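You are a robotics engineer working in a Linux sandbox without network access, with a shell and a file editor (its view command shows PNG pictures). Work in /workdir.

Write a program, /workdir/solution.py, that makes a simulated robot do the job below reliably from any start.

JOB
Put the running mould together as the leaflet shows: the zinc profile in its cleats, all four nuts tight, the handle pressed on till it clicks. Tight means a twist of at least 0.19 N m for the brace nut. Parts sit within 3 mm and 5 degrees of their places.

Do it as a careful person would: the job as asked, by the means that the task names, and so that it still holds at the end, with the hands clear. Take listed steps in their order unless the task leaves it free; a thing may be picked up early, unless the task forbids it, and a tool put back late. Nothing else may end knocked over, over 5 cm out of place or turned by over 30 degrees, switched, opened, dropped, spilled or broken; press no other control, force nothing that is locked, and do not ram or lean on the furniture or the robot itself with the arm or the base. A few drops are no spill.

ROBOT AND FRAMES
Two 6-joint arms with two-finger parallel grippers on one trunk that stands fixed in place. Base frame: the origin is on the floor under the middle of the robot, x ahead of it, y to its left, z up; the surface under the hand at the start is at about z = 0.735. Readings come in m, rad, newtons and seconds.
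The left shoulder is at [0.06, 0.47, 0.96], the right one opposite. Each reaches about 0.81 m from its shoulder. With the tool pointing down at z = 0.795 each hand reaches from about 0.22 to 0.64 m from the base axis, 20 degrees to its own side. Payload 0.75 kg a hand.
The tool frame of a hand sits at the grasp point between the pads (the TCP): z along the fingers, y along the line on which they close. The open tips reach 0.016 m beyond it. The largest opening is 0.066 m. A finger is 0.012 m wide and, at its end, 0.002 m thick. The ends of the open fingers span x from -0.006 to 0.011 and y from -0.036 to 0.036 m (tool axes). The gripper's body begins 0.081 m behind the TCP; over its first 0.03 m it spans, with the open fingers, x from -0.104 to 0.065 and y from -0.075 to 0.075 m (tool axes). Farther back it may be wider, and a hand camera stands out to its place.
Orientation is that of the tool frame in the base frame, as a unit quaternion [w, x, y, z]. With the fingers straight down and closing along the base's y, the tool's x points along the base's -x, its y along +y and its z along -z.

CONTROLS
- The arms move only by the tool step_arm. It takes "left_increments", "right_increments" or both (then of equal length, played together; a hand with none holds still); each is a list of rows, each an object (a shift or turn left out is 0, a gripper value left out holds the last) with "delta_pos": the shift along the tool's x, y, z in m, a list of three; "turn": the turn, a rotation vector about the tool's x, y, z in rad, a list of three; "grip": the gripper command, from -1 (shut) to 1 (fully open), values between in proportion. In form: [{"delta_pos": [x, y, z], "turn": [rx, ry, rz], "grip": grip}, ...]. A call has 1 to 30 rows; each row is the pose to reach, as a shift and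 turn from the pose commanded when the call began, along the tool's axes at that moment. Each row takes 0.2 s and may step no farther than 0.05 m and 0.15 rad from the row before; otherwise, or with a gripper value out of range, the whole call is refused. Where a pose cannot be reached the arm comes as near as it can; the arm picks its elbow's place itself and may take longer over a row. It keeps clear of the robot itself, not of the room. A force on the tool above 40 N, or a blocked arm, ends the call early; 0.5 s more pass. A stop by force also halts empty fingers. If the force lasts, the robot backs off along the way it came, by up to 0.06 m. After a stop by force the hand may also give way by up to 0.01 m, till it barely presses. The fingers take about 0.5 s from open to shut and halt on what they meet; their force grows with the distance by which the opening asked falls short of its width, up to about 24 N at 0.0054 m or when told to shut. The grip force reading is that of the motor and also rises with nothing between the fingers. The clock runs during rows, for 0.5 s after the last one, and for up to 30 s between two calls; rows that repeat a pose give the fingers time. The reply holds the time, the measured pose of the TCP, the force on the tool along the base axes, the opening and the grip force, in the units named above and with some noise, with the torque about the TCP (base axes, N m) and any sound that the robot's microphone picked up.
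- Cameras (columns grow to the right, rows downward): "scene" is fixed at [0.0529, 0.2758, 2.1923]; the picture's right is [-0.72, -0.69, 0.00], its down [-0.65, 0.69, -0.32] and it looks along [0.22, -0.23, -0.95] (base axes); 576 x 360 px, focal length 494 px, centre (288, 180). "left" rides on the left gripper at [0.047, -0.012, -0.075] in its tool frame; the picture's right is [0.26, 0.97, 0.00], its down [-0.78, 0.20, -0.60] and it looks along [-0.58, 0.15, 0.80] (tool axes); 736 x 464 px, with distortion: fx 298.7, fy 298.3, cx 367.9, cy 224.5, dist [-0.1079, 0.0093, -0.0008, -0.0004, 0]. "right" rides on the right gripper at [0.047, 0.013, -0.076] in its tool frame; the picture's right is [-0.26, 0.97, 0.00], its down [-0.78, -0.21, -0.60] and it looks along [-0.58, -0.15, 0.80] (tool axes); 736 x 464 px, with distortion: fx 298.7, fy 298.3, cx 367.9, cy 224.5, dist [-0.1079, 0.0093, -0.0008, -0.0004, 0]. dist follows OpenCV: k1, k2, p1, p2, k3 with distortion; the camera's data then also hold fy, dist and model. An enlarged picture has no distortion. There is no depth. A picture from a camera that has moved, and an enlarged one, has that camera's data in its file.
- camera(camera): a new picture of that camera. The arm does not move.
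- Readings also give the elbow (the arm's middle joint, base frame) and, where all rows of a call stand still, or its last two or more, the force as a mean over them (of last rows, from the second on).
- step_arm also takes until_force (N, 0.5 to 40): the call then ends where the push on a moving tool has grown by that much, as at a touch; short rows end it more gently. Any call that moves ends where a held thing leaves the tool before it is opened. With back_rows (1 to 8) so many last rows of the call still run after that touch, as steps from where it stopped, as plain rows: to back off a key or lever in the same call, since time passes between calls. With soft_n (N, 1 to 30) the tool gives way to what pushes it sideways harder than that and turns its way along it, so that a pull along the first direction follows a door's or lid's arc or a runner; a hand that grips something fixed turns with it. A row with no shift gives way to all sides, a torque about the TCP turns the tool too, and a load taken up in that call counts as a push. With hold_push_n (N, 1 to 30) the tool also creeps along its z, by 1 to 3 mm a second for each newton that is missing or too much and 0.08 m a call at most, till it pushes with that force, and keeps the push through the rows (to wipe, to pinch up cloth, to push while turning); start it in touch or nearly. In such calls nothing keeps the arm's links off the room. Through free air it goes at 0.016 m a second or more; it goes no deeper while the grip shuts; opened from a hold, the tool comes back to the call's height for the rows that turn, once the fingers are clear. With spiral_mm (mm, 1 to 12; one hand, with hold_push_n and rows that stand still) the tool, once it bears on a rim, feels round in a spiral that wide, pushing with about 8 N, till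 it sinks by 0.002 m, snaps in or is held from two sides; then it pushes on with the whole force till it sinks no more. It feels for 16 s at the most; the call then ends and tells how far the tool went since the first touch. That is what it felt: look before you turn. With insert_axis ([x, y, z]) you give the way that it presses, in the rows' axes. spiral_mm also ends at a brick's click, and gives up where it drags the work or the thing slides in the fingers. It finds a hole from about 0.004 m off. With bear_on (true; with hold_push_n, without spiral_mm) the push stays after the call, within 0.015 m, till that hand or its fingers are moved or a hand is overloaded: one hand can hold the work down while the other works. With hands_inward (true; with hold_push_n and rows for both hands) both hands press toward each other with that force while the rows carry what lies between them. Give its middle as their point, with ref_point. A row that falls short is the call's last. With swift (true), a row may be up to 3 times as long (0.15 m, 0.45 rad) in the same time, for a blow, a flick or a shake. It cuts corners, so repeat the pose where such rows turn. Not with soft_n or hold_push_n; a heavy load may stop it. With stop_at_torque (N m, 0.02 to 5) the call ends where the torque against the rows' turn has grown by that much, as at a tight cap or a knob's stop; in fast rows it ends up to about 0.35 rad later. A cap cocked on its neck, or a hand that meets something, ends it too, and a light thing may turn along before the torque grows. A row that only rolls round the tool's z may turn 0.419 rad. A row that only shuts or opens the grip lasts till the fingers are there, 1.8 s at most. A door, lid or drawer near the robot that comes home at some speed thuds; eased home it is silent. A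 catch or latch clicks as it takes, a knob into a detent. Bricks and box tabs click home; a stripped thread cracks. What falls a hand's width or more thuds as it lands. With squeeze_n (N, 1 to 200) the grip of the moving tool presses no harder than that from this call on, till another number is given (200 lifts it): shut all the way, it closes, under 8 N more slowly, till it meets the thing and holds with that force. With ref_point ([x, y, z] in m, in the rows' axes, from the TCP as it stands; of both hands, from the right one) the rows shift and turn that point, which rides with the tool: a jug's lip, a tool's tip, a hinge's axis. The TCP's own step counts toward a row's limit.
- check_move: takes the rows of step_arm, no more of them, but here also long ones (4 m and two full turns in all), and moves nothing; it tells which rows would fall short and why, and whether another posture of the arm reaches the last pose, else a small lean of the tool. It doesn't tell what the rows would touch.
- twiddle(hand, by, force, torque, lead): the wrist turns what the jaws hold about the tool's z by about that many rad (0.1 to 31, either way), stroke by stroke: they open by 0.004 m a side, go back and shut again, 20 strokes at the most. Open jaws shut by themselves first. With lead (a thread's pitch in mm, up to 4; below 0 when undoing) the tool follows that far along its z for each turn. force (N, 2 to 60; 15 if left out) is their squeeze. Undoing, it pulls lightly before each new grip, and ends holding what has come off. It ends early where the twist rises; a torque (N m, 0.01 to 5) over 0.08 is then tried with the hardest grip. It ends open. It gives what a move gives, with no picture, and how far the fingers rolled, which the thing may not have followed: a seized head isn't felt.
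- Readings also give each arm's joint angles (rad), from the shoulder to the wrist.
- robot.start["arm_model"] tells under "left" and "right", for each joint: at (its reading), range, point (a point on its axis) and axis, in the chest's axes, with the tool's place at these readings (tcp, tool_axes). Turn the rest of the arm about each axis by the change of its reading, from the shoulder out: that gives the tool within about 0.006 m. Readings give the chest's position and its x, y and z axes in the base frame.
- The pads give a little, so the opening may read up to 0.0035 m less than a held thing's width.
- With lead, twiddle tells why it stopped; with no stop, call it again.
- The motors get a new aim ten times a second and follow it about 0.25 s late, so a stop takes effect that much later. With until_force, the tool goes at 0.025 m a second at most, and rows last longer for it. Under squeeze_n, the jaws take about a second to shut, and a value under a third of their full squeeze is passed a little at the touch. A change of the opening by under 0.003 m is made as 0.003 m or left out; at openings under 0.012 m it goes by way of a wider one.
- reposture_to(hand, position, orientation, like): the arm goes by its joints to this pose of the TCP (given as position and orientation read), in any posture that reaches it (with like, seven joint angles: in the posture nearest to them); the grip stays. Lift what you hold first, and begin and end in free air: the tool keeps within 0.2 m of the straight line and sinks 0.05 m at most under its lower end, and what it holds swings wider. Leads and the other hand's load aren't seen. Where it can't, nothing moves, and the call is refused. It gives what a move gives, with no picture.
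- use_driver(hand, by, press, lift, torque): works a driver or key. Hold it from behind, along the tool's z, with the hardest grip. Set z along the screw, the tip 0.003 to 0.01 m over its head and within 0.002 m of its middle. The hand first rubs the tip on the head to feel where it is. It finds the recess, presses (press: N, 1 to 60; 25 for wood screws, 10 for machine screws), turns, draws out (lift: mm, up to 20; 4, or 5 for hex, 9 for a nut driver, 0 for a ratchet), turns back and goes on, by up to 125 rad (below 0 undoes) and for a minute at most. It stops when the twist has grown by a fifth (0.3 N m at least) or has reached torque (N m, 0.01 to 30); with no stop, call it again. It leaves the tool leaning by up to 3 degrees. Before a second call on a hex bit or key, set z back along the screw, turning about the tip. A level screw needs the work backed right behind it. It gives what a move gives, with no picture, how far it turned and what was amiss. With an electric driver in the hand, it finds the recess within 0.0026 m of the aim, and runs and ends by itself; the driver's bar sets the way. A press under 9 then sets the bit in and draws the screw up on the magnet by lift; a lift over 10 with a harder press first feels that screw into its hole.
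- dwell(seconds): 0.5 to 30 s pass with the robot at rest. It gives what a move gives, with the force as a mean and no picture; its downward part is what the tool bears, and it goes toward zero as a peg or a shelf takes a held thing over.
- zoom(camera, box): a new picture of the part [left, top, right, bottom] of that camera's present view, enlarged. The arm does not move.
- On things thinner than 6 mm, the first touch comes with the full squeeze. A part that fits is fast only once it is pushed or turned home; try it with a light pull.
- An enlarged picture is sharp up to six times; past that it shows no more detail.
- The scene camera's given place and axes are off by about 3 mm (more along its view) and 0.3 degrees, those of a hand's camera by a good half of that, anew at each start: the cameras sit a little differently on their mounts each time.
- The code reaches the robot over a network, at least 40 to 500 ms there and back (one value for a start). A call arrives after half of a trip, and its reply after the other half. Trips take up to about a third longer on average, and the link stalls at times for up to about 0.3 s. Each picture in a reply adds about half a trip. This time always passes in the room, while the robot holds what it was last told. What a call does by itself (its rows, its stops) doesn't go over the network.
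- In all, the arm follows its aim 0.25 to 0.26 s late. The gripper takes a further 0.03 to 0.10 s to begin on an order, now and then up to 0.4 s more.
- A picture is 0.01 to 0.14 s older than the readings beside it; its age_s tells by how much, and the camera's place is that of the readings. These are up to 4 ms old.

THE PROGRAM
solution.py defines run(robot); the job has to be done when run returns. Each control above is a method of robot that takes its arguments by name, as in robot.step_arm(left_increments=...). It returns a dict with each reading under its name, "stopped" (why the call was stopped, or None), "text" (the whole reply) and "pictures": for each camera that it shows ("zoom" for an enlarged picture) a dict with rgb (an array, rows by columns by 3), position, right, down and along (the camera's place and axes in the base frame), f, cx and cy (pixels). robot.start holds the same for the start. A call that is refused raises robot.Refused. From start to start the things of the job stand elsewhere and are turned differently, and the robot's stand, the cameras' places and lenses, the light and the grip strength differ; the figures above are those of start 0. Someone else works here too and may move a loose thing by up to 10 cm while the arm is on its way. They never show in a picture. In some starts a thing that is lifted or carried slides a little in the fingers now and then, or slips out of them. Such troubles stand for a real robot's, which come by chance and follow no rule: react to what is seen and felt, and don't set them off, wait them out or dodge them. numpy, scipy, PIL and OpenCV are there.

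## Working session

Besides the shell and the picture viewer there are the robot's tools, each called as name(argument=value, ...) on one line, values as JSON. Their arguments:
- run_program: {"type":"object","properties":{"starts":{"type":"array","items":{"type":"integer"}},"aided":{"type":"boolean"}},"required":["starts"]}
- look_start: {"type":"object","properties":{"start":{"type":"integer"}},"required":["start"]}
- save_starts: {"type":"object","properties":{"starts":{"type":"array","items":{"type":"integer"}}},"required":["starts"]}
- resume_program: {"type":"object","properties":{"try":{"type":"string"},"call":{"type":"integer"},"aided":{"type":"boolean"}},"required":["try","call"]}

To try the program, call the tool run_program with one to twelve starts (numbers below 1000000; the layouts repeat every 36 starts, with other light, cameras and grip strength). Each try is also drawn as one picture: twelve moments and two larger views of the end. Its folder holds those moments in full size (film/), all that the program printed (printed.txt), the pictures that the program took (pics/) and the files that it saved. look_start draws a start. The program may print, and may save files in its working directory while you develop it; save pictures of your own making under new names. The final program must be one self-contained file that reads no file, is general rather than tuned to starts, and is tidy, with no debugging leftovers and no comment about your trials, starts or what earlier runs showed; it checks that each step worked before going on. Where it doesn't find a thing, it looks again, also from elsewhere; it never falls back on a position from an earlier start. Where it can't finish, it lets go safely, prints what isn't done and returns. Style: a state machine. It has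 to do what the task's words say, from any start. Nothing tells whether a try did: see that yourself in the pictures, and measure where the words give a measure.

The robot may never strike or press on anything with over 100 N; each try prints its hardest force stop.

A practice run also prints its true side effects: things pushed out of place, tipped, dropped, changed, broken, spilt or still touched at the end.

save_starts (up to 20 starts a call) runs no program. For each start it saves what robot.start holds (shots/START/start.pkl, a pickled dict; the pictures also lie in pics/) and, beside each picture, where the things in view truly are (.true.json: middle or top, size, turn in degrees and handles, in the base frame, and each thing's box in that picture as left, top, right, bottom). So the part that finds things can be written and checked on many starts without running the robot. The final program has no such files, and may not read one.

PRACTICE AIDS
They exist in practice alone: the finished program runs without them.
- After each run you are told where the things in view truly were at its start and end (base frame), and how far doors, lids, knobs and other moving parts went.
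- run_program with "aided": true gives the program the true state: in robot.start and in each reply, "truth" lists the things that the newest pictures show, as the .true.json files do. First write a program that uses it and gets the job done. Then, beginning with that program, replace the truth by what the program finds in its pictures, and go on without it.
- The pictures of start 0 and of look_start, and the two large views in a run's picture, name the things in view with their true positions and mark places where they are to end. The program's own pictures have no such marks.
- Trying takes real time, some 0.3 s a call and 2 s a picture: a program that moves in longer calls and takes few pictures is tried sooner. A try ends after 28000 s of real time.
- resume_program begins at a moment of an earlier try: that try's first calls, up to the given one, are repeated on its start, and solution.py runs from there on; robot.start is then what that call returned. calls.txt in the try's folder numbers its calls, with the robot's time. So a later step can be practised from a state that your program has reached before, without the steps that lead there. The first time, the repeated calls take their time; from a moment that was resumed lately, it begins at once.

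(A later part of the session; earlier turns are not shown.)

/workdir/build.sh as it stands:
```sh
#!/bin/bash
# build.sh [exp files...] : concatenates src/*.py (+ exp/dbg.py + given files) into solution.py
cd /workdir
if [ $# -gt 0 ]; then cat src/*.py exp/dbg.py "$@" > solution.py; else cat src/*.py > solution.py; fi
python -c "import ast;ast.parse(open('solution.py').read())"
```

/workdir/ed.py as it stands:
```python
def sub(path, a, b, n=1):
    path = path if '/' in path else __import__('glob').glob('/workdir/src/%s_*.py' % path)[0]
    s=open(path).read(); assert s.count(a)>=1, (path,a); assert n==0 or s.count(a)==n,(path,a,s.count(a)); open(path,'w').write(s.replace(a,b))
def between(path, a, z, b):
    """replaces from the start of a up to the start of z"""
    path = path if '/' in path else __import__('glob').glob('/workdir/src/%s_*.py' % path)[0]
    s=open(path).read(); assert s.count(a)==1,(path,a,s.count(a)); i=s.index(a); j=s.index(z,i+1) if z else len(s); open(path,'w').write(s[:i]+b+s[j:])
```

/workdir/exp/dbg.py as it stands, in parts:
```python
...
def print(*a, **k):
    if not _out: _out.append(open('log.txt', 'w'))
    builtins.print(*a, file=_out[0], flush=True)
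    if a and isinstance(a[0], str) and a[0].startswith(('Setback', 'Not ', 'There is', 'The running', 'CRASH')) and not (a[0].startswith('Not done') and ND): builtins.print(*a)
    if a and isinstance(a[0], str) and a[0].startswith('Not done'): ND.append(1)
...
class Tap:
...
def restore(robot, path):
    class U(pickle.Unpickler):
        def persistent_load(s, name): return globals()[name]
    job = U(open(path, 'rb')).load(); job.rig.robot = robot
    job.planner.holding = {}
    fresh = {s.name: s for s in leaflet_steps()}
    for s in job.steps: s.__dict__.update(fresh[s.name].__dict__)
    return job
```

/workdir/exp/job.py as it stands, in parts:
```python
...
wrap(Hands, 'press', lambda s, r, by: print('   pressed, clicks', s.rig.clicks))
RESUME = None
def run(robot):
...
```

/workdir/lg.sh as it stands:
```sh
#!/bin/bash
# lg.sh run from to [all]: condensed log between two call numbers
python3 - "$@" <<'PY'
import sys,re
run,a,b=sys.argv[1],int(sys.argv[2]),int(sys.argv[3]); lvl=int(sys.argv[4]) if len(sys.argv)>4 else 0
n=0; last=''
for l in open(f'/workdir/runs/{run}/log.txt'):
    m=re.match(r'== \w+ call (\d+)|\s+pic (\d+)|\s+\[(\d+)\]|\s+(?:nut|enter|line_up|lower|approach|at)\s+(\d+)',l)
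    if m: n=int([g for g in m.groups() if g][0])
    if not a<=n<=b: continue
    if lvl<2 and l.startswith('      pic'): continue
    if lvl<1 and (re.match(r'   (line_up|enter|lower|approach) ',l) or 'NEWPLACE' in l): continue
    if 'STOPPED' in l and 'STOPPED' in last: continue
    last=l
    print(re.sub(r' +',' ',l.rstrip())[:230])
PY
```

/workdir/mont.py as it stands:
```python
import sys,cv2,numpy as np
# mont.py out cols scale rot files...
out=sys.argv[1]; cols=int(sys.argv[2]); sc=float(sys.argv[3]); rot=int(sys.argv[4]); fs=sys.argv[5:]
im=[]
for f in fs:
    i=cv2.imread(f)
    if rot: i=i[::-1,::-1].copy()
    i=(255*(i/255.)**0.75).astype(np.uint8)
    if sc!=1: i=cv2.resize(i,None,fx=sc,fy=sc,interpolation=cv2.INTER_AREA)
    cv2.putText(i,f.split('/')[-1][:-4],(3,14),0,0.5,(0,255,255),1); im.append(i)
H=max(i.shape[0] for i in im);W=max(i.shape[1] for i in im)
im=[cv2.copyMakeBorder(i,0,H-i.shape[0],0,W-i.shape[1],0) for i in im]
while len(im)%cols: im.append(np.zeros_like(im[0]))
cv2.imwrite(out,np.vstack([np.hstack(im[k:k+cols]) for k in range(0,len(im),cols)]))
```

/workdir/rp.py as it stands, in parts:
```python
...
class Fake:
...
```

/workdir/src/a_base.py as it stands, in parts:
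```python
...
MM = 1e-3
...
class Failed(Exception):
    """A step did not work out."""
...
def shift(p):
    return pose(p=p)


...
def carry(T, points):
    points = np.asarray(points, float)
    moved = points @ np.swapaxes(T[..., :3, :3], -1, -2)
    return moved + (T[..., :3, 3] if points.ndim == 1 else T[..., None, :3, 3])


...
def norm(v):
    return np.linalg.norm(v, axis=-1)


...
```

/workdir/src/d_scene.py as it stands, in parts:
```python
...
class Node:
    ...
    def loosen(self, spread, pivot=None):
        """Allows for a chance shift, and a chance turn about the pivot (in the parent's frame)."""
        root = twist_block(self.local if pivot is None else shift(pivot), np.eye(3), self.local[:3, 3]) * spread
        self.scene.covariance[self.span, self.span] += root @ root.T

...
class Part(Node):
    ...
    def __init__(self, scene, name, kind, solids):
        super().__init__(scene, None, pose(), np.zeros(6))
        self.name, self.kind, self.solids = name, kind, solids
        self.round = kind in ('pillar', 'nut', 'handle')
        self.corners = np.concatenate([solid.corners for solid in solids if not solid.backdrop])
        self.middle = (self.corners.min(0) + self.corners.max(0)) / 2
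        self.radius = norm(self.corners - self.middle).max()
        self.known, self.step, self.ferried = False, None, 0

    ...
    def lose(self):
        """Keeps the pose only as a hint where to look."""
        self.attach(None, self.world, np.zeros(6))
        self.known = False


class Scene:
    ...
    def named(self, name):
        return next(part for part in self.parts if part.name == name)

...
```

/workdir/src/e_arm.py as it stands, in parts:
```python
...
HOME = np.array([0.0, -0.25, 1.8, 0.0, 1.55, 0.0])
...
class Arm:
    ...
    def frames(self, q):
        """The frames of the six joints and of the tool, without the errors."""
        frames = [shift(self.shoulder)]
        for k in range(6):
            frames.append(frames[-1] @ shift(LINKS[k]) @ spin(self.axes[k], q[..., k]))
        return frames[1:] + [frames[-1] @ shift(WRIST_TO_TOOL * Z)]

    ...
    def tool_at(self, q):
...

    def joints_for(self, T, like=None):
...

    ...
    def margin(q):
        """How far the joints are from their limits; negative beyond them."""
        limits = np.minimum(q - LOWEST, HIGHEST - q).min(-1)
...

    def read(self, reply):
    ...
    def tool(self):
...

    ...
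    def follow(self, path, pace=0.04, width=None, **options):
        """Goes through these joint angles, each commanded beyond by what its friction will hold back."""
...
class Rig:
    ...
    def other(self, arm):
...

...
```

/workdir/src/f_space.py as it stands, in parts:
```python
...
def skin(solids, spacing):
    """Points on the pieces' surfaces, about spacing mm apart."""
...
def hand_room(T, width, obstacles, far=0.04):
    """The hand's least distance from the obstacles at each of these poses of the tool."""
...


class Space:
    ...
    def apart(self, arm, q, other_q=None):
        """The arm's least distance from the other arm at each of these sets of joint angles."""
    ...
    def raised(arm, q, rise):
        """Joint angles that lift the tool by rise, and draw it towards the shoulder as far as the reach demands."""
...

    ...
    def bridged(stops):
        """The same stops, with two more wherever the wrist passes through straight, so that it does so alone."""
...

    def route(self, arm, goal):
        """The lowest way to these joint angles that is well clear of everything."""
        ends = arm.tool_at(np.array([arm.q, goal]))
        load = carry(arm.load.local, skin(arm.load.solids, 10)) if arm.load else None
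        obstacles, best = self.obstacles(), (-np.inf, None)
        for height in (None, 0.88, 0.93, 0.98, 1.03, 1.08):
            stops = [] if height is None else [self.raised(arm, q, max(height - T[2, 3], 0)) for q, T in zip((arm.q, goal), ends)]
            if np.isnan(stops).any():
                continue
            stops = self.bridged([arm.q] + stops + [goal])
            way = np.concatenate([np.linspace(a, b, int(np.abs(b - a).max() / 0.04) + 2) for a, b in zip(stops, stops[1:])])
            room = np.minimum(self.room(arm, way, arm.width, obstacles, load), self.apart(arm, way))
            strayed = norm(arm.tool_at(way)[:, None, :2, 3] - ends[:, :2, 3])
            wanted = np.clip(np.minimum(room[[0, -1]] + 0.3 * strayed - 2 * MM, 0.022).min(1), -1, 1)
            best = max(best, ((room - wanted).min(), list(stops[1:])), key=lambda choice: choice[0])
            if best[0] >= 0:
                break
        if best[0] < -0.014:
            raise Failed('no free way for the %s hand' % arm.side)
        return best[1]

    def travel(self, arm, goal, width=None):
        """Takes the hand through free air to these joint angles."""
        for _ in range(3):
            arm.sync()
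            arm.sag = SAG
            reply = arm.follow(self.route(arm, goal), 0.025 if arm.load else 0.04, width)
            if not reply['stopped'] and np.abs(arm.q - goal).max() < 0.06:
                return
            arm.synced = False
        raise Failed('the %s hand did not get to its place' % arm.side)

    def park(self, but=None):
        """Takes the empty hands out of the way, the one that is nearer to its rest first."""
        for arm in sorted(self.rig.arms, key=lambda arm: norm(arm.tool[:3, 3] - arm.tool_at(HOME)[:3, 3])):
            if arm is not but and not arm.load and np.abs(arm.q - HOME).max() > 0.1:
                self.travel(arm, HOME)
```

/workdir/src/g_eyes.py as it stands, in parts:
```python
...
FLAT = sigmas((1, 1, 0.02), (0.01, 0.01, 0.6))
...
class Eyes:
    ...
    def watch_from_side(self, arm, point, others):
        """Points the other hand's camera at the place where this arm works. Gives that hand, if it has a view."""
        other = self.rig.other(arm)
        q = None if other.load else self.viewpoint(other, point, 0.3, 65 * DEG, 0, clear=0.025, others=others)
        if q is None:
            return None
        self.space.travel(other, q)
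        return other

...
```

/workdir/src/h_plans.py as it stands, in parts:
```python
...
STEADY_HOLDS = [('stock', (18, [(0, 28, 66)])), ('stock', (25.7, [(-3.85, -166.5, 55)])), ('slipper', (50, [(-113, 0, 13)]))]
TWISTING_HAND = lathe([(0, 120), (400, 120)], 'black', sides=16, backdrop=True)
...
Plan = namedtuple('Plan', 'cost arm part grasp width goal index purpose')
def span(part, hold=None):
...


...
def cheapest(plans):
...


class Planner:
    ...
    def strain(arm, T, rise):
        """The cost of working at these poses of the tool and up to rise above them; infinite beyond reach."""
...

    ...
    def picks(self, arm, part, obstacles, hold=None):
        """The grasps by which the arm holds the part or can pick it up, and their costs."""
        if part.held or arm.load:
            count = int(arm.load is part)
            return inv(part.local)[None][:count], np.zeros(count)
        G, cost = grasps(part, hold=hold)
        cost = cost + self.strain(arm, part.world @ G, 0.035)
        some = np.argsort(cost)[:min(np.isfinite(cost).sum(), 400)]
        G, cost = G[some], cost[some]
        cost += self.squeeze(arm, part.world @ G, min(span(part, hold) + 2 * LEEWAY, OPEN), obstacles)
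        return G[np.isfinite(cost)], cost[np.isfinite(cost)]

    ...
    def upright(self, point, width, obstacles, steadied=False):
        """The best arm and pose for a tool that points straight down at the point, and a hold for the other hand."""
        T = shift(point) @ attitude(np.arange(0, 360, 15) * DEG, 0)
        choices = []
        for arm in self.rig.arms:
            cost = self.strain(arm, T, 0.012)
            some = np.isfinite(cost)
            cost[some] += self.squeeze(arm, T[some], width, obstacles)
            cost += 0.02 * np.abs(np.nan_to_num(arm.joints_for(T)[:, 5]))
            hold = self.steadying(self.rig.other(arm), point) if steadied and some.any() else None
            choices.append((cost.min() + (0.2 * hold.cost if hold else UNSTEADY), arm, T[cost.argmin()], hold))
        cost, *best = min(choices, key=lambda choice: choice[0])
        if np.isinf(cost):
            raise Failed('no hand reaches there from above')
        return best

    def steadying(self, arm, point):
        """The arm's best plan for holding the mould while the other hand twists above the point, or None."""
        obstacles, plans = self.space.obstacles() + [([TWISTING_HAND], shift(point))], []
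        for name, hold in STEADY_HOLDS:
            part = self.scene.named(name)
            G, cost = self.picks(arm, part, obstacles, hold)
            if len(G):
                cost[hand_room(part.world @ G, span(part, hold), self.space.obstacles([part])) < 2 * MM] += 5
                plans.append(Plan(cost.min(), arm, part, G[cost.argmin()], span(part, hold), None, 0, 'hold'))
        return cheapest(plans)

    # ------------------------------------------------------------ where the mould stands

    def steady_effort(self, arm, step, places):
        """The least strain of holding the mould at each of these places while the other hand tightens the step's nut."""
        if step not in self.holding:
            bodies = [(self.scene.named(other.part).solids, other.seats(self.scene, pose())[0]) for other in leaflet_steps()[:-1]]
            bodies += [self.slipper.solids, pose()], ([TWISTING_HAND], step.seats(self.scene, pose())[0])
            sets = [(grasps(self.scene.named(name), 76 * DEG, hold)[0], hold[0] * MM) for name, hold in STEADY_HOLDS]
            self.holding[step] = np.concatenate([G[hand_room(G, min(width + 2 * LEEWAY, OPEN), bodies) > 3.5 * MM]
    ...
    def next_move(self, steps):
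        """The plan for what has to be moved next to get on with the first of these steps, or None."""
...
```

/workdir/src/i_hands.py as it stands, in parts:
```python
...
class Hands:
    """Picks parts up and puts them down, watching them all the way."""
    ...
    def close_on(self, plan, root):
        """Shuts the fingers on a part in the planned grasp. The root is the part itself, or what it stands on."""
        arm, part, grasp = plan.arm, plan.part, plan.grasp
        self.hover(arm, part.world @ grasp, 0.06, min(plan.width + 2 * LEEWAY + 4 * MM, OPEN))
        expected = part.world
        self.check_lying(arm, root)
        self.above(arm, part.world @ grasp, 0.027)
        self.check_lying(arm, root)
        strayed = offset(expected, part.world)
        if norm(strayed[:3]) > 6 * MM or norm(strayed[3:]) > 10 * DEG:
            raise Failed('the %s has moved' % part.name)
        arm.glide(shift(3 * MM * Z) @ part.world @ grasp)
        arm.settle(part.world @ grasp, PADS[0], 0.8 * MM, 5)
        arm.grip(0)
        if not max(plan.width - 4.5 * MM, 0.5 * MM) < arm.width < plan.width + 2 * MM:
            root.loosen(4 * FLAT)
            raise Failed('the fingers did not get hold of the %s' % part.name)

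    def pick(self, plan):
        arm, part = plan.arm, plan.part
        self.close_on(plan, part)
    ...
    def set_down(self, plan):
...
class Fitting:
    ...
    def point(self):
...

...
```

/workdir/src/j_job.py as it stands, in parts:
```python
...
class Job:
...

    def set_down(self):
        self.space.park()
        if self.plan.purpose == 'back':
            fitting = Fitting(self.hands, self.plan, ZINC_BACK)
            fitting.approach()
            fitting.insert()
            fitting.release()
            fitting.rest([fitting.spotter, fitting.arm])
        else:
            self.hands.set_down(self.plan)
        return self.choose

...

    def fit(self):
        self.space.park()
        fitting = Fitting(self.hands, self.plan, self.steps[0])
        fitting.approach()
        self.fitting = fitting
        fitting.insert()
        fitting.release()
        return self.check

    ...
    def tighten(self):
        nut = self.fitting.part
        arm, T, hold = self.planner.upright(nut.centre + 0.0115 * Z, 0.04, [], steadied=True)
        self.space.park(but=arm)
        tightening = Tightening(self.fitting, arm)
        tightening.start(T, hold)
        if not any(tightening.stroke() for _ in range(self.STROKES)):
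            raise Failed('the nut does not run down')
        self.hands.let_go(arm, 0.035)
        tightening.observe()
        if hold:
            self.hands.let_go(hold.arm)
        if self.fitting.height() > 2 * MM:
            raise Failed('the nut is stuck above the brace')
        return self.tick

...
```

```bash
cd /workdir && python - <<'E'
from ed import *
between('f','    def route(self, arm, goal):','    def travel(self','''    def ways(self, arm, goal):
        """Stops on the way to these joint angles: none, then ever higher ones, then detours, which have to be better."""
        ends, random = (arm.q, goal), self.scene.random
        yield [], 0
        for height in (0.88, 0.93, 0.98, 1.03, 1.08):
            yield [self.raised(arm, q, max(height - arm.tool_at(q)[2, 3], 0)) for q in ends], 0
        for _ in range(80):
            first, last = (self.raised(arm, q, random.uniform(0, 0.2)) for q in ends)
            middle = np.average([first, last, HOME], 0, random.uniform(size=3)) + random.normal(0, 0.25, 6)
            if arm.margin(middle) > 0:
                yield [first, middle, last], 6 * MM

    def route(self, arm, goal):
        """The plainest way to these joint angles that is well clear of everything."""
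        ends = arm.tool_at(np.array([arm.q, goal]))
        load = carry(arm.load.local, skin(arm.load.solids, 10)) if arm.load else None
        obstacles, best = self.obstacles(), (-np.inf, None)
        for stops, handicap in self.ways(arm, goal):
            if best[0] >= -handicap:
                break
            if np.isnan(stops).any():
                continue
            stops = self.bridged([arm.q] + stops + [goal])
            way = np.concatenate([np.linspace(a, b, int(np.abs(b - a).max() / 0.04) + 2) for a, b in zip(stops, stops[1:])])
            room = np.minimum(self.room(arm, way, arm.width, obstacles, load), self.apart(arm, way))
            strayed = norm(arm.tool_at(way)[:, None, :2, 3] - ends[:, :2, 3])
            wanted = np.minimum(room[[0, -1]] + 0.3 * strayed - 2 * MM, 0.022).min(1)
            best = max(best, ((room - wanted).min(), list(stops[1:])), key=lambda choice: choice[0])
        if best[0] < -0.014 or self.apart(arm, goal[None])[0] < 5 * MM:
            raise Failed('no free way for the %s hand' % arm.side)
        return best[1]

''')
sub('f',"reply = arm.follow(self.route(arm, goal), 0.025 if arm.load else 0.04, width)","reply = arm.follow(self.route(arm, goal), *((0.025, None) if arm.load else (0.04, width)))")
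between('f','    def park(self, but=None):',None,'''    def park(self, but=None):
        """Takes the hands out of the way, the one that is nearer to its rest first."""
        for arm in sorted(self.rig.arms, key=lambda arm: norm(arm.tool[:3, 3] - arm.tool_at(HOME)[:3, 3])):
            if arm is not but and np.abs(arm.q - HOME).max() > 0.1:
                self.travel(arm, HOME)

''')
sub('g','''                other = self.rig.other(arm)
                if not other.load and np.abs(other.q - HOME).max() > 0.1:
                    self.space.travel(other, HOME)
''','''                self.space.park(but=arm)
''')
sub('j','''    def set_down(self):
        self.space.park()''','''    def set_down(self):
        self.space.park(but=self.plan.arm)''')
sub('j','''    def fit(self):
        self.space.park()''','''    def fit(self):
        self.space.park(but=self.plan.arm)''')
sub('h',"hold = self.steadying(self.rig.other(arm), point) if steadied and some.any() else None",
"""q = arm.joints_for(T[cost.argmin()])
            hold = self.steadying(self.rig.other(arm), point, q) if steadied and some.any() else None""")
between('h','    def steadying(self, arm, point):','    # ------------------------------------------------------------ where the mould','''    def steadying(self, arm, point, other_q):
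        """The arm's best plan for holding the mould while the other hand twists above the point, or None."""
        obstacles, plans = self.space.obstacles() + [([TWISTING_HAND], shift(point))], []
        for name, hold in STEADY_HOLDS:
            part = self.scene.named(name)
            G, cost = self.picks(arm, part, obstacles, hold)
            if len(G):
                T = part.world @ G
                q = arm.joints_for(T)
                cost += 5 * (hand_room(T, span(part, hold), self.space.obstacles([part])) < 2 * MM)
                cost += 50 * np.maximum(arm.sign * (T[:, 1, 3] - point[1]), 0)
                for rise in (0, 0.06):
                    cost[self.space.apart(arm, np.array([self.space.raised(arm, one, rise) for one in q]), other_q) < 0.03] = np.inf
                if np.isfinite(cost).any():
                    plans.append(Plan(cost.min(), arm, part, G[cost.argmin()], span(part, hold), None, 0, 'hold'))
        return cheapest(plans)

''')
sub('h',"cost = cost + self.strain(arm, part.world @ G, 0.035)","cost = cost + self.strain(arm, part.world @ G, 0.035) + part.fumbled * self.scene.random.uniform(size=len(G))")
sub('d',"self.known, self.step, self.ferried = False, None, 0","self.known, self.step, self.ferried, self.fumbled = False, None, 0, 0")
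sub('i','''            root.loosen(4 * FLAT)
            raise Failed('the fingers did not get hold of the %s' % part.name)''','''            root.loosen(4 * FLAT)
            part.fumbled += 1
            if part.round:
                part.lose()
            raise Failed('the fingers did not get hold of the %s' % part.name)''')
E
sed -i 's/    job.planner.holding = {}/    job.planner.holding = {}\n    for p in job.scene.parts: p.__dict__.setdefault("fumbled", 0)/' exp/dbg.py
(timeout 560 python sim.py 3 1 5 6 7 10 11 12 14 | cut -c1-400 | head -40 > d1.txt) & (timeout 560 python sim.py 2 4 18 21 22 27 33 35 | cut -c1-400| head -40 > d2.txt); wait; cat d1.txt d2.txt
```

```text
3 36s calls 632 [nut:l>470,260] [sli:l>380,105] sto:r zin:r pil:l pil:l lon:l sho:l nut:l /lH50 nut:l /lH26 nut:r /rH50 nut:l /rH18 han:r /l OK
1 40s calls 614 [sli:l>330,90] sto:r zin:r pil:l pil:l lon:l sho:l nut:l /lH50 nut:l /lH26 nut:r /rH18 nut:r /rH18 han:r /l OK
5 47s calls 778 [pil:l>390,500] [pil:l>410,440] [nut:l>432,542] [nut:r>510,-320] [han:l>393,381] [sli:l>480,60] sto:r zin:r [SLIDE>480,270] pil:l pil:l lon:l sho:l nut:l /lH26 [SLIDE>480,15] nut:l /lH26 nut:r /rH50 nut:r /rH18 [SLIDE>480,195] han:l /l OK
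6 45s calls 613 [sli:l>280,80] sto:r zin:r pil:l pil:l lon:l sho:l nut:l /lH50 nut:l /lH26 nut:r /rH18 nut:r /rH18 han:r /l OK
7 53s calls 673 [pil:l>310,310] [nut:l>510,390] [sli:l>380,90] sto:r zin:r pil:l pil:l lon:l sho:l nut:l /lH50 nut:l /lH26 nut:r /rH50 nut:r /rH18 [han:r>287,-51] han:l /l OK
10 40s calls 639 [pil:l>560,340] [sli:l>330,85] sto:r zin:r pil:l pil:l lon:l sho:l nut:l /lH50 nut:l /lH26 nut:r /rH18 nut:r /rH18 han:r /l OK
11 46s calls 652 [pil:l>330,260] [sli:l>380,100] sto:r zin:r pil:l pil:l lon:l sho:l nut:l /lH50 nut:r /lH26 nut:r /rH50 nut:r /rH18 [han:r>287,-41] han:l /l OK
12 51s calls 732 [pil:l>340,430] [nut:l>500,470] [nut:r>340,-150] [han:r>658,-373] [sli:l>430,25] sto:r zin:r [SLIDE>430,235] pil:l pil:l lon:l sho:l nut:l /lH26 [SLIDE>430,55] nut:l /lH26 nut:r /rH50 nut:r /rH18 han:r /l OK
14 54s calls 649 [nut:r>420,-350] [nut:l>560,430] [sli:l>330,85] sto:r zin:r pil:l pil:l lon:l sho:l nut:l /lH50 nut:l /lH26 nut:r /rH18 nut:l /rH18 han:r /l OK
2 55s calls 688 [nut:l>560,540] [nut:r>400,-300] [nut:l>560,460] [han:l>301,323] [sli:l>330,90] sto:r zin:r pil:l pil:l lon:l sho:l nut:l /lH50 nut:l /lH26 nut:r /rH18 nut:l /rH18 han:l /l OK
4 37s calls 612 [sli:l>330,80] sto:r zin:r pil:l pil:l lon:l sho:l nut:l /lH50 nut:l /lH26 nut:r /rH18 nut:r /rH18 han:r /l OK
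18 38s calls 651 [pil:l>310,280] [nut:l>510,340] [sli:l>380,100] sto:r zin:r pil:l pil:r lon:l sho:l nut:l /lH50 nut:r /lH26 nut:l /rH50 nut:r /rH18 han:r /l OK
21 56s calls 715 [nut:l>380,400] [nut:r>340,-140] [sli:l>430,20] sto:r zin:r [SLIDE>430,200] pil:l pil:l lon:l sho:l nut:l /lH26 [SLIDE>430,50] nut:r /lH26 nut:r /rH50 nut:l /rH18 [han:r>357,-379] han:r /l OK
22 52s calls 724 [pil:l>340,350] [pil:l>380,390] [nut:l>400,330] [nut:l>440,390] [sli:l>430,0] sto:r zin:r [SLIDE>430,150] pil:l pil:l lon:l sho:l nut:l /lH26 [SLIDE>430,45] nut:l /lH26 nut:r /rH50 nut:r /rH18 han:r /l OK
27 42s calls 654 [pil:l>560,340] [nut:r>380,-220] [sli:l>330,85] sto:r zin:r pil:l pil:l lon:l sho:l nut:l /lH50 nut:r /lH26 nut:r /rH18 nut:r /rH18 han:r /l OK
33 58s calls 740 [nut:r>340,-480] [han:r>357,-359] [sli:r>430,-185] sto:r zin:r pil:r [pil:l>340,40] pil:r [lon:l>400,60] lon:r [sho:l>380,40] sho:r nut:r /rNOHOLD [SLIDE>430,-35] nut:r /lH26 nut:r /rH50 [nut:l>337,80] nut:r /rH18 han:r /r OK
```

```bash
cd /workdir && python - <<'E'
from ed import *
sub('exp/dbg.py',"        def persistent_load(s, name): return globals()[name]","""        def persistent_load(s, name):
            if name == 'Plan':
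                class Q(tuple):
                    def __new__(c, *a): return Plan(*a) if len(a) == len(Plan._fields) else None
                return Q
            return globals()[name]""")
sub('exp/dbg.py',"    job.planner.holding = {}\n","    job.planner.holding = {}; job.rig.__dict__.setdefault('clicks', 0)\n    for k, v in vars(Hands(job.rig, job.scene, job.space, job.eyes)).items(): job.hands.__dict__.setdefault(k, v)\n")
sub('exp/job.py',"RESUME = None","RESUME = '026_start1/cp435_choose'")
E
./build.sh exp/job.py; python - <<'E'
import pickle
exec(open('/workdir/rp.py').read())
j=restore(Fake(None),'/workdir/runs/026_start1/cp435_choose.pkl'); print(j.steps[0].name, j.planner.next_move(j.steps).part.name)
E
```

```text
a tight nut on the far stud nut
```

resume_program(try="026_start1", call=435, aided=true)

```text
start 1: the program ran to its end; ended at 2390 s after 1061 calls; force stops 0; side effects: none; picture: runs/027_start1/film.png
truly, at the start (base frame, m): stock middle [0.486, -0.36, 0.797], turned -90.0 degrees; zinc profile middle [0.406, -0.335, 0.795], turned -90.0 degrees; pillar middle [0.551, 0.276, 0.774], turned -49.0 degrees; long brace middle [0.495, 0.26, 0.757], turned -89.0 degrees; pillar middle [0.351, 0.357, 0.774], turned -117.0 degrees; short brace middle [0.435, 0.26, 0.757], turned -92.0 degrees; brace nut middle [0.55, 0.151, 0.752], turned -117.0 degrees; brace nut middle [0.241, 0.24, 0.752], turned -131.0 degrees; brace nut middle [0.381, -0.177, 0.752], turned 117.0 degrees; brace nut middle [0.244, -0.22, 0.752], turned -131.0 degrees; red handle middle [0.429, -0.228, 0.758], turned 103.0 degrees; running mould work board middle [0.4, -0.04, 0.749], turned -90.0 degrees; slipper middle [0.395, 0.03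, 0.797], turned -90.0 degrees; leaflet middle [0.735, -0.049, 0.868], turned -82.0 degrees
truly, at the end (base frame, m): stock middle [0.351, 0.002, 0.797], turned -99.0 degrees; zinc profile middle [0.339, -0.026, 0.8], turned -99.0 degrees; pillar middle [0.268, 0.086, 0.799], turned 45.0 degrees; long brace middle [0.304, 0.0, 0.834], turned -67.0 degrees; pillar middle [0.464, 0.054, 0.799], turned -53.0 degrees; short brace middle [0.406, 0.013, 0.834], turned 36.0 degrees; brace nut middle [0.268, 0.087, 0.847], turned -96.0 degrees; brace nut middle [0.465, 0.054, 0.847], turned 79.0 degrees; brace nut middle [0.35, -0.028, 0.847], turned 90.0 degrees; brace nut middle [0.34, -0.085, 0.847], turned -162.0 degrees; red handle middle [0.367, 0.076, 0.85], turned 128.0 degrees
Setback in tighten: the fingers did not get hold of the slipper
Setback in tighten: the fingers did not get hold of the slipper
Setback in tighten: the fingers did not get hold of the slipper
Setback in tighten: the fingers did not get hold of the slipper
Setback in tighten: the fingers did not get hold of the slipper
Setback in tighten: the fingers did not get hold of the slipper
Setback in tighten: the fingers did not get hold of the slipper
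Setback in tighten: the fingers did not get hold of the slipper
Setback in pick: the fingers did not get hold of the nut
Setback in press: the handle is not pressed home
The running mould is together.
```

```bash
cd /workdir; ./lg.sh 027_start1 435 1600 | cut -c1-200 | head -150
```

```text
== choose call 435 t 678 cpu 1
 PLAN fit nut by left cost 0.3 from [244. 239.5 745. ] tilt 1 to [434.1 76.5 845.2] slants 1 0 w 34.5
== pick call 435 t 678 cpu 9
 closed pick 446 24.4 14.3
 PLAN fit nut by left cost 0.1 from [245.1 236.5 794. ] tilt 3 to [434.2 76.5 845.2] slants 1 2 w 24.4
== fit call 448 t 711 cpu 10
== check call 480 t 751 cpu 17
 rest True [-0. -0. 6.4] turn [-0. -0. 0.]
== tighten call 483 t 751 cpu 18
 upright left hold w50 slant 23 cost 0.8
 at 496 close_on:1826 < g:2499 < start:2072 < tighten:2288
Setback in tighten: the fingers did not get hold of the slipper
== recover call 496 t 781 cpu 20
== check call 500 t 790 cpu 20
 rest True [-0. -0. 11.] turn [-0. 0. 0.]
== tighten call 503 t 790 cpu 21
 upright left hold w50 slant 23 cost 1.2
 at 518 close_on:1826 < g:2499 < start:2072 < tighten:2288
Setback in tighten: the fingers did not get hold of the slipper
== recover call 518 t 821 cpu 24
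== check call 522 t 830 cpu 24
 rest True [-0. -0. 10.9] turn [-0. 0. 0.]
== tighten call 525 t 830 cpu 25
 upright left hold w50 slant 23 cost 1.2
 [540] STOPPED step_arm: stopped in row 2 (right hand): the held thing left the tool; the commanded pose is now the measured one
 at 540 close_on:1826 < g:2499 < start:2072 < tighten:2288
Setback in tighten: the fingers did not get hold of the slipper
== recover call 540 t 861 cpu 27
== check call 543 t 867 cpu 27
 rest True [-0. 0. 9.8] turn [ 0. -0. -0.]
== tighten call 546 t 867 cpu 28
 upright left hold w50 slant 30 cost 1.9
 at 560 close_on:1826 < g:2499 < start:2072 < tighten:2288
Setback in tighten: the fingers did not get hold of the slipper
== recover call 560 t 898 cpu 31
== check call 564 t 907 cpu 31
 rest True [-0. 0. 10.3] turn [-0. 0. -0.]
== tighten call 567 t 907 cpu 33
 upright left hold w50 slant 23 cost 1.3
 at 582 close_on:1826 < g:2499 < start:2072 < tighten:2288
Setback in tighten: the fingers did not get hold of the slipper
== recover call 582 t 939 cpu 36
== check call 586 t 948 cpu 36
 rest True [-0. 0. 10.3] turn [ 0. -0. -0.]
== tighten call 589 t 948 cpu 37
 upright left hold w50 slant 30 cost 3.3
 at 604 close_on:1826 < g:2499 < start:2072 < tighten:2288
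Setback in tighten: the fingers did not get hold of the slipper
== recover call 604 t 980 cpu 40
== check call 608 t 988 cpu 40
 rest True [-0. 0. 10.5] turn [-0. 0. -0.]
== tighten call 611 t 988 cpu 42
 upright left hold w50 slant 30 cost 2.1
 at 626 close_on:1826 < g:2499 < start:2072 < tighten:2288
Setback in tighten: the fingers did not get hold of the slipper
== recover call 626 t 1021 cpu 45
== check call 630 t 1029 cpu 45
 rest True [-0. 0. 10.4] turn [-0. -0. 0.]
== tighten call 633 t 1029 cpu 46
 upright left hold w50 slant 30 cost 2.4
 at 648 close_on:1826 < g:2499 < start:2072 < tighten:2288
Setback in tighten: the fingers did not get hold of the slipper
== recover call 648 t 1060 cpu 49
== check call 652 t 1069 cpu 49
 rest True [-0. 0. 9.8] turn [-0. -0. -0.]
== tighten call 655 t 1069 cpu 50
 upright left hold w50 slant 15 cost 2.5
 closed start 670 40.3 49.7
 nut 672 [0. 0.1 5.9] slipper [362.6 74.9 745.4] -4.9
 nut 688 [0.1 0.2 5.3] slipper [363. 75.1 745.4] -5.1
 nut 702 [0.1 0.2 4.5] slipper [363.4 75.9 745.4] -4.9
 nut 716 [0.1 0.3 3.5] slipper [363.6 76.2 745.3] -4.6
 nut 730 [0.1 0.3 2.7] slipper [363.7 74.9 745.3] -5.1
 nut 744 [0. 0.3 1.3] slipper [363.7 74.7 745.3] -5.2
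 snug False firm 0.00 w 24.2 2 5 8 3 5 4 7 5 7 5 8 6 3 4 3 6 2 4 4 4 3 8 8 4 6 4
 nut 780 [0. 0.4 0.7] slipper [364.3 74.3 745.3] -5.2
 snug False firm 0.00 w 26.0 3 8 8 4 6 4 7 5 3 6 6 8 11 6 3 6 0 8 4 8 5 4 5 8 7 8 4 10 6 8 6 7
 nut 816 [ 0. 0.4 -0.2] slipper [364.2 74.1 745.3] -5.2
 snug True firm 0.24 w 24.6 3 6 0 8 4 8 5 4 5 8 7 8 4 10 6 8 6 7 -1 6 8 6 7 7 5 8 12 18 14 23 38 41
 nut 841 [-0. 0.4 -0.5] slipper [364.7 74.4 745.3] -5.1
== tick call 843 t 1357 cpu 66
Done: a tight nut on the far stud
== choose call 843 t 1357 cpu 66
 PLAN fit nut by left cost 0.6 from [552.9 152.3 744.2] tilt 0 to [264.9 83.1 845.8] slants 8 7 w 37.5
== pick call 843 t 1357 cpu 69
 closed pick 855 25.8 62.6
 PLAN fit nut by left cost 0.1 from [548.4 152. 775.7] tilt 3 to [264.6 83.1 845.9] slants 6 4 w 25.8
== fit call 857 t 1387 cpu 70
== check call 888 t 1431 cpu 76
 rest True [ 0. -0. 6.1] turn [ 0. -0. 0.]
== tighten call 891 t 1431 cpu 77
 upright left hold w26 slant 22 cost 5.7
 closed start 905 38.6 25.5
 nut 907 [-0. -0.1 6.4] slipper [364.7 75. 744.9] -5.3
 nut 923 [ 0. -0.1 5.7] slipper [364.8 75.6 744.9] -4.9
 nut 937 [ 0.1 -0.1 4.9] slipper [365. 75.9 744.9] -4.9
 nut 947 [ 0.1 -0.1 4.3] slipper [365.5 76.4 744.9] -5.0
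 nut 955 [ 0.1 -0.1 3.5] slipper [365.7 76.6 744.9] -5.1
 nut 963 [ 0.1 -0.1 2.9] slipper [365.6 76.9 744.9] -5.2
 nut 975 [ 0.1 -0.2 2.1] slipper [365.6 76.9 744.9] -5.2
 nut 989 [ 0.1 -0.2 1.7] slipper [365.2 77.1 744.9] -5.2
 snug True firm 0.64 w 23.2 3 8 2 3 3 9 8 13 16 21 27 34 28 30 13 17 33 36
 nut 1015 [ 0.1 -0.1 -0.3] slipper [367.6 73.9 744.9] -5.5
== tick call 1017 t 1640 cpu 85
Done: a tight nut on the near stud
== choose call 1017 t 1640 cpu 85
 PLAN fit nut by right cost 0.2 from [ 384.3 -176.7 743.4] tilt 0 to [357.6 -25.4 845.5] slants 0 0 w 38.6
== pick call 1017 t 1640 cpu 86
 closed pick 1029 36.1 25.8
 PLAN fit nut by right cost 0.1 from [ 387.8 -175.5 795.3] tilt 2 to [357.5 -25.2 845.5] slants 1 3 w 25.8
== fit call 1031 t 1666 cpu 87
== check call 1071 t 1711 cpu 96
 rest True [0. 0. 6.3] turn [0. 0. 0.]
== tighten call 1074 t 1711 cpu 97
 upright right hold w18 slant 52 cost 2.2
 closed start 1086 17.5 38.6
 nut 1088 [0. 0.1 6.1] slipper [367. 74. 744.9] -5.4
 nut 1104 [0.1 0.1 5.7] slipper [366.8 74.6 744.9] -5.4
 nut 1118 [0.1 0.1 5.2] slipper [366.9 74.7 744.9] -5.6
 nut 1126 [0.1 0.1 4.4] slipper [367. 74.9 744.9] -5.7
 nut 1137 [0.2 0.1 3.6] slipper [366.7 74.9 744.9] -5.8
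 nut 1151 [0.2 0.2 2.9] slipper [366.5 74.7 744.9] -5.9
 nut 1165 [0.3 0.2 2.1] slipper [365.9 74.3 744.9] -6.5
 nut 1176 [0.3 0.2 1.1] slipper [365.4 74. 744.9] -6.6
 snug True firm 0.32 w 24.6 6 6 7 5 2 3 9 8 7 12 21 27 29 34 37
 nut 1200 [0.2 0.2 0.5] slipper [365.7 74. 744.8] -6.8
== tick call 1202 t 1919 cpu 108
Done: a tight nut on the middle stud
== choose call 1202 t 1919 cpu 108
 PLAN fit nut by right cost 0.2 from [ 247.8 -219.4 744. ] tilt 0 to [346.2 -83.2 844.4] slants 0 0 w 37.5
== pick call 1202 t 1919 cpu 109
 at 1214 close_on:1826 < g:2499 < pick:1830 < pick:2233
Setback in pick: the fingers did not get hold of the nut
== recover call 1214 t 1940 cpu 110
== choose call 1217 t 1946 cpu 110
== search call 1217 t 1946 cpu 110
 board [403.2 -39.5 748.7] tilt 0
 leaflet [717.1 -50.1 869.2] tilt 0
 slipper [365.7 73.7 797.6] tilt 0
 stock [353. 4.9 797.4] tilt 0
 zinc [342.2 -24.2 799.9] tilt 0
 long brace [305.8 -0.2 834. ] tilt 1
 short brace [407.7 18.7 832.7] tilt 1
 pillar [266.6 85.2 799. ] tilt 0
 pillar [463.9 62.4 798.7] tilt 0
 nut [266.4 85.5 847.1] tilt 1
 nut [353.4 -25.5 846.8] tilt 1
 nut [ 240.3 -238.9 752.2] tilt 0
 nut [465.1 62.1 846.8] tilt 0
 handle [ 433. -227.5 758.1] tilt 81
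```

```bash
cd /workdir && ./lg.sh 027_start1 1217 1600 | cut -c1-200 | grep -v '^ [a-z ]* \[.*tilt' | head -60; sed -n '1,3p' runs/027_start1/calls.txt | cut -c1-300; grep -n '' runs/027_start1/calls.txt | sed -n '490,498p' | cut -c1-260; ls runs/027_start1 | grep -E 'o0(48|49|50|51)'; cat pf.py
```

```text
== choose call 1217 t 1946 cpu 110
== search call 1217 t 1946 cpu 110
== choose call 1231 t 1969 cpu 112
 PLAN fit nut by right cost 0.2 from [ 240.3 -238.9 744.2] tilt 0 to [346.3 -83.3 844.6] slants 0 0 w 13.1
== pick call 1231 t 1969 cpu 113
 closed pick 1239 43.5 24.2
 PLAN fit nut by right cost 0.0 from [ 241.9 -233.8 791.4] tilt 2 to [346.3 -83.4 844.6] slants 1 2 w 24.2
== fit call 1241 t 1984 cpu 114
== check call 1262 t 2013 cpu 119
 rest True [0. 0. 6.1] turn [0. 0. 0.]
== tighten call 1265 t 2013 cpu 120
 upright right hold w18 slant 22 cost 0.5
 closed start 1279 17.5 40.3
 nut 1281 [ 0.1 -0.1 6.4] slipper [365.2 73.4 744.8] -6.7
 nut 1296 [ 0.1 -0.1 5.9] slipper [364.8 74.9 744.8] -7.0
 nut 1310 [ 0.1 -0.2 5.5] slipper [364.5 75. 744.9] -7.8
 nut 1320 [ 0.1 -0.2 4.6] slipper [363.3 74.3 744.9] -7.9
 nut 1334 [ 0.1 -0.2 3.8] slipper [364.5 75.5 744.9] -8.1
 nut 1343 [ 0.1 -0.2 3.2] slipper [364. 75.3 745. ] -8.1
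 nut 1352 [ 0.1 -0.2 1.9] slipper [363.6 74.8 745. ] -8.2
 nut 1361 [ 0.2 -0.2 1.5] slipper [361.7 73.6 745. ] -8.2
 snug True firm 0.24 w 24.6 0 1 10 3 9 2 3 9 4 20 17 32 32
 nut 1381 [ 0.1 -0.2 -0. ] slipper [363.8 75.8 745.2] -8.8
== tick call 1383 t 2212 cpu 132
Done: a tight nut on the end stud
== choose call 1383 t 2212 cpu 132
 PLAN fit handle by right cost 2.6 from [ 413.2 -231.8 754.7] tilt 81 to [365. 79.5 835. ] slants 28 52 w 37.7
== pick call 1383 t 2212 cpu 132
 closed pick 1393 30.6 29.4
 PLAN fit handle by right cost 2.0 from [ 411.7 -229.6 798.6] tilt 82 to [365. 79.5 835. ] slants 28 54 w 29.4
== fit call 1395 t 2232 cpu 133
== check call 1444 t 2291 cpu 146
 rest True [ 0.2 -0.3 0.4] turn [0.4 0. 0.2]
== press call 1447 t 2291 cpu 148
 upright left None
 pressed, clicks 0
 rest True [-0.5 -0.2 0.6] turn [-0.2 0.1 -0.1]
 at 1467 press:2316
Setback in press: the handle is not pressed home
== recover call 1467 t 2332 cpu 151
== check call 1468 t 2336 cpu 151
 rest True [-0.5 -0.3 0.8] turn [-0.3 -0.1 -0.1]
== press call 1471 t 2336 cpu 153
 upright left None
 [1482] SOUND ['heard: snap']
 pressed, clicks 1
 rest True [-0.2 -0.3 -0.2] turn [-0.3 0.1 0. ]
== tick call 1487 t 2364 cpu 156
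Done: the handle pressed on its peg
== choose call 1487 t 2364 cpu 156
== inspect call 1487 t 2364 cpu 156
The running mould is together.
END call 1496 t 2390 cpu 159 mem 163
1 1.0 s reposture_to
2 3.8 s step_arm
3 4.9 s reposture_to
490:490 774.5 s step_arm
491:491 775.5 s step_arm
492:492 776.5 s step_arm
493:493 777.5 s step_arm
494:494 778.5 s step_arm
495:495 779.5 s step_arm
496:496 781.3 s step_arm
497:497 782.9 s step_arm
498:498 785.5 s step_arm
o0481.jpg
o0482.jpg
o0483.jpg
o0487.jpg
o0489.jpg
o0501.jpg
o0502.jpg
o0503.jpg
o0509.jpg
o0511.jpg
#!/usr/bin/env python3
# pf.py run call... : file names of the pictures taken at these calls
import sys,glob,re
run=sys.argv[1]
calls=[int(l.split()[0]) for l in open(f'/workdir/runs/{run}/calls.txt') if l.split()[-1] in('camera','zoom')]
fs=sorted(glob.glob(f'/workdir/runs/{run}/pics/*.png'),key=lambda f:int(re.match(r'\d+',f.split('/')[-1]).group()))
fs=fs[len(fs)-len(calls):]
print(' '.join(fs[calls.index(int(c))] for c in sys.argv[2:]))
```

```bash
cd /workdir && R=runs/027_start1; python mont.py m.png 2 1 0 $R/o0487.jpg $R/o0489.jpg $R/o0672.jpg $R/o0671.jpg; ls $R | grep -v -E '^(o|cp)' | tr '\n' ' '; sed -n '494,497p;668,671p' $R/calls.txt
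```

```text
calls.txt film film.png frames.pkl log.txt pics printed.txt solution.py 494 778.5 s step_arm
495 779.5 s step_arm
496 781.3 s step_arm
497 782.9 s step_arm
668 1098.6 s step_arm
669 1099.6 s step_arm
670 1101.2 s step_arm
671 1101.5 s zoom
```

View /workdir/m.png

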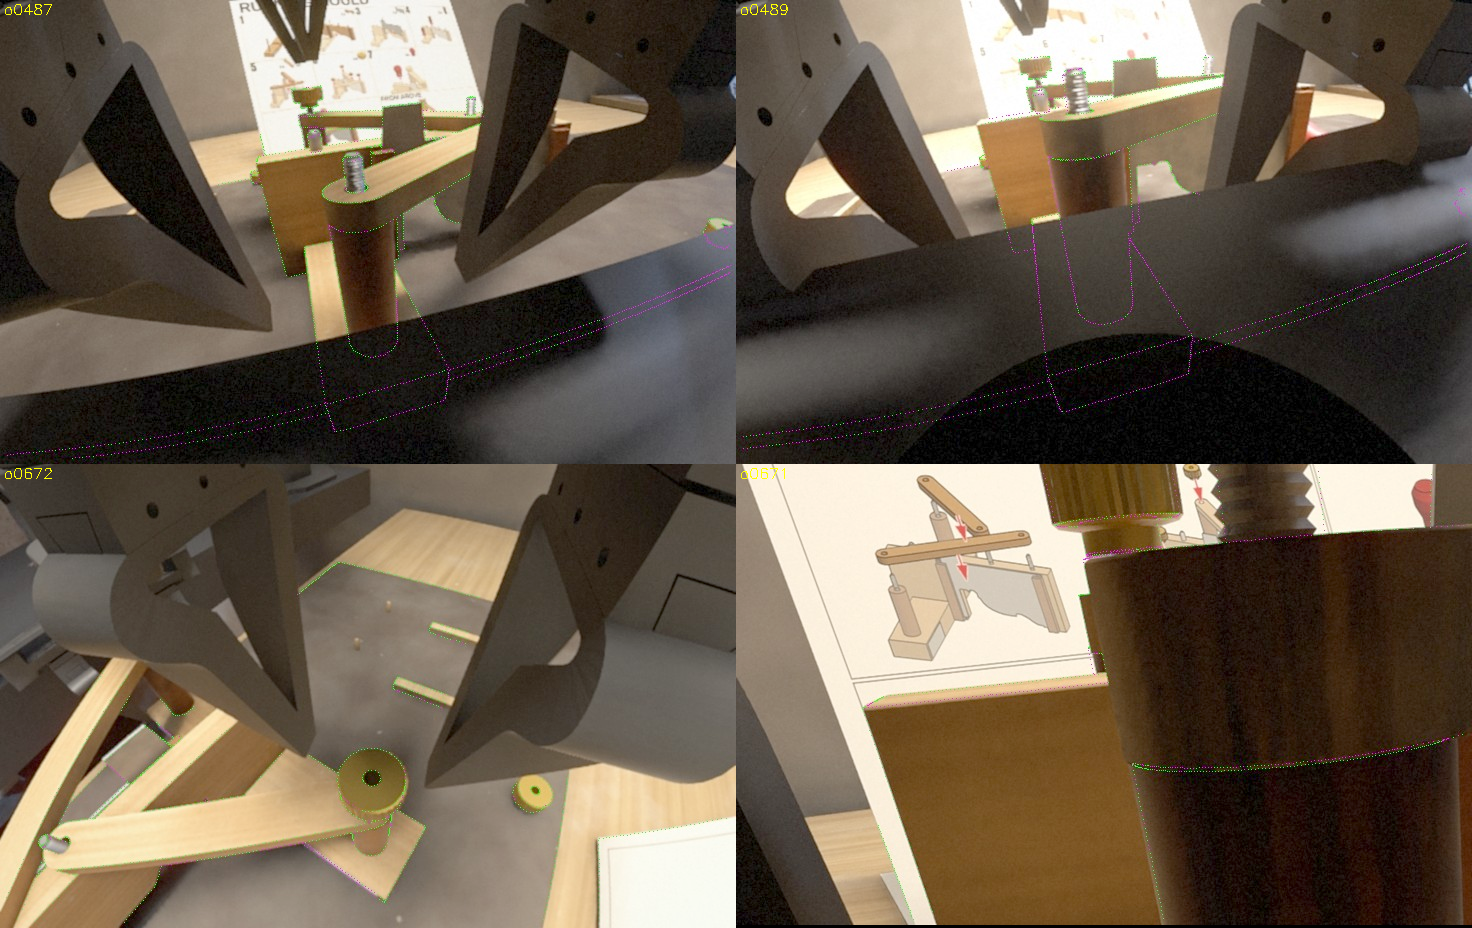

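```bash
cd /workdir && R=runs/027_start1; ls $R/film; python mont.py m.png 2 1 0 $R/film/$(ls $R/film | sed -n 2p) $R/film/$(ls $R/film | sed -n 3p) $R/film/$(ls $R/film | sed -n 5p) shots/1/pics/000_scene.png; grep -n TRUNK src_old4/* src_old3/* | head
```

```text
00_0s.png
01_62s.png
02_133s.png
03_225s.png
04_356s.png
05_544s.png
06_877s.png
07_1089s.png
08_1341s.png
09_1651s.png
10_2033s.png
11_2390s.png
src_old4/f_space.py:18:TRUNK = ([box((-300, 110), (-330, 330), (0, 1000), 'black', True)], pose())
src_old4/f_space.py:52:        return [TRUNK] + [part.body for part in self.scene.parts if part.known and not part.held and part not in without]
src_old3/f_space.py:18:TRUNK = ([box((-300, 110), (-330, 330), (0, 1000), 'black', True)], pose())
src_old3/f_space.py:50:        self.fixtures = [TRUNK]
```

View /workdir/m.png

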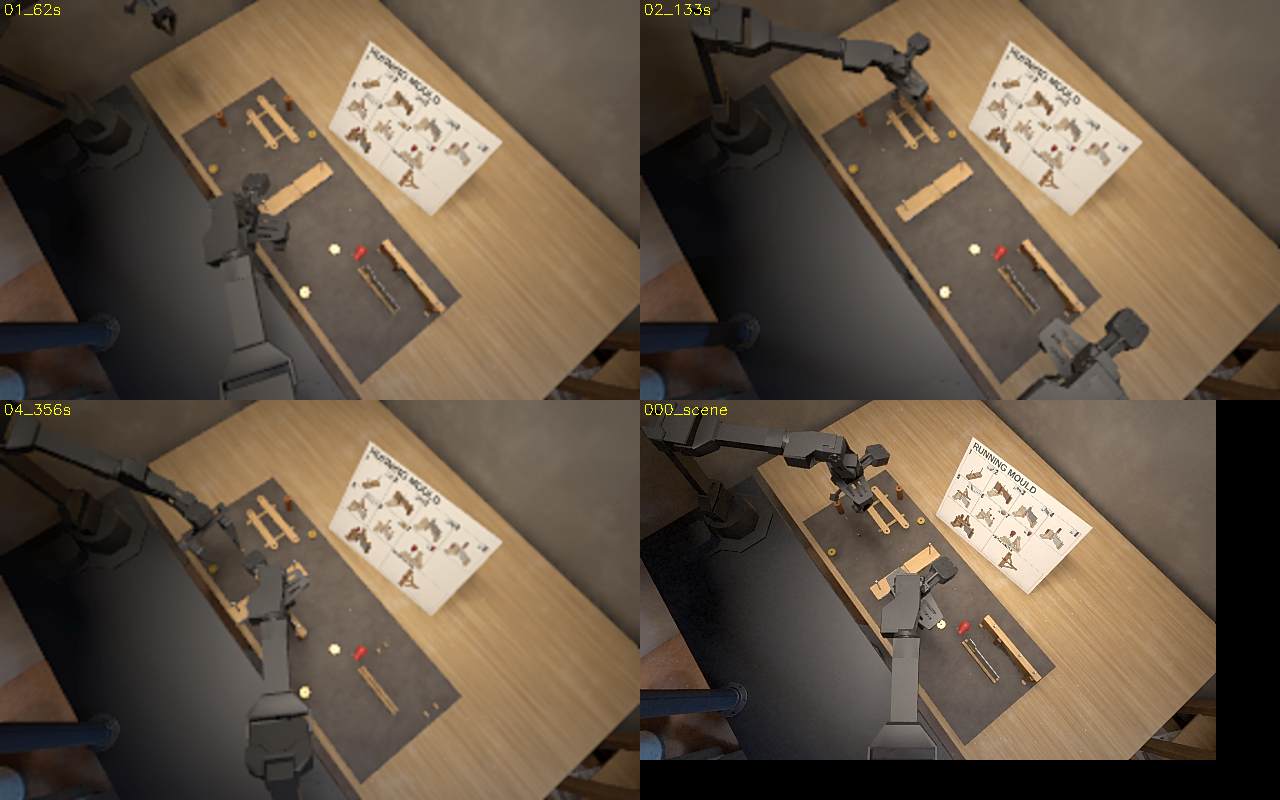

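```bash
cd /workdir && R=runs/027_start1; ls $R | grep -E 'o0(5[0-9]|6[0-7])' | tr '\n' ' '; ls $R/pics | head -20 | tr '\n' ' '; python - <<'E'
import pickle,numpy as np
np.set_printoptions(precision=3,suppress=True)
exec(open('/workdir/rp.py').read())
f=open('/workdir/runs/027_start1/frames.pkl','rb')
j=restore(Fake(None),'/workdir/runs/027_start1/cp483_tighten.pkl')
while True:
    try: d=pickle.load(f)
    except EOFError: break
    if d['n'] in(487,489,509,511,552,554,661,663,665):
        a=getattr(j.rig,d['side']); e,q,*_=d['nodes'][j.scene.members.index(a)]; T=a.frames(q)[-1]
        print(d['n'],d['side'],(q*100).round(),'tool',T[:3,3]/MM,'cam',carry(T,a.lens_place)/MM,'z',T[:3,2]*100)
E
```

```text
o0501.jpg o0502.jpg o0503.jpg o0509.jpg o0511.jpg o0523.jpg o0524.jpg o0525.jpg o0531.jpg o0533.jpg o0544.jpg o0545.jpg o0546.jpg o0551.jpg o0553.jpg o0565.jpg o0566.jpg o0567.jpg o0573.jpg o0575.jpg o0587.jpg o0588.jpg o0589.jpg o0595.jpg o0597.jpg o0609.jpg o0610.jpg o0611.jpg o0617.jpg o0619.jpg o0631.jpg o0632.jpg o0633.jpg o0639.jpg o0641.jpg o0653.jpg o0654.jpg o0655.jpg o0661.jpg o0663.jpg o0671.jpg o0672.jpg 1006_zoom.json 1006_zoom.png 1007_left.json 1007_left.png 1014_zoom.json 1014_zoom.png 1015_left.json 1015_left.png 1022_zoom.json 1022_zoom.png 1023_left.json 1023_left.png 1035_zoom.json 1035_zoom.png 1036_left.json 1036_left.png 1049_zoom.json 1049_zoom.png 1050_left.json 1050_left.png 487 right [141.  87. 104. -39. 124. 159.] tool [218.5  66.6 823.3] cam [147.6  84.5 876.6] z [ 35.9  -3.8 -93.3]
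489 right [141.  90. 106. -40. 118. 162.] tool [221.5  66.  800.7] cam [150.7  83.7 854.2] z [ 35.9  -3.  -93.3]
509 right [140.  85. 105. -39. 125. 159.] tool [222.8  63.5 829.7] cam [152.1  82.1 883. ] z [ 35.9  -4.  -93.3]
511 right [140.  91. 105. -39. 118. 161.] tool [224.3  63.9 792.6] cam [153.9  82.8 846.3] z [ 35.3  -4.4 -93.5]
661 right [132.  96.  81. -24. 137. 151.] tool [247.1  76.6 828.9] cam [185.5  99.6 891.1] z [ 23.1  -5.  -97.2]
663 right [132. 101.  82. -24. 131. 152.] tool [248.4  76.3 795. ] cam [187.1  99.8 857.3] z [ 22.7  -5.8 -97.2]
```

```bash
cd /workdir && R=runs/027_start1; python mont.py m.png 3 0.7 0 $R/o0509.jpg $R/o0511.jpg $R/o0551.jpg $R/o0553.jpg $R/o0661.jpg $R/o0663.jpg
```

```text
(no output)
```

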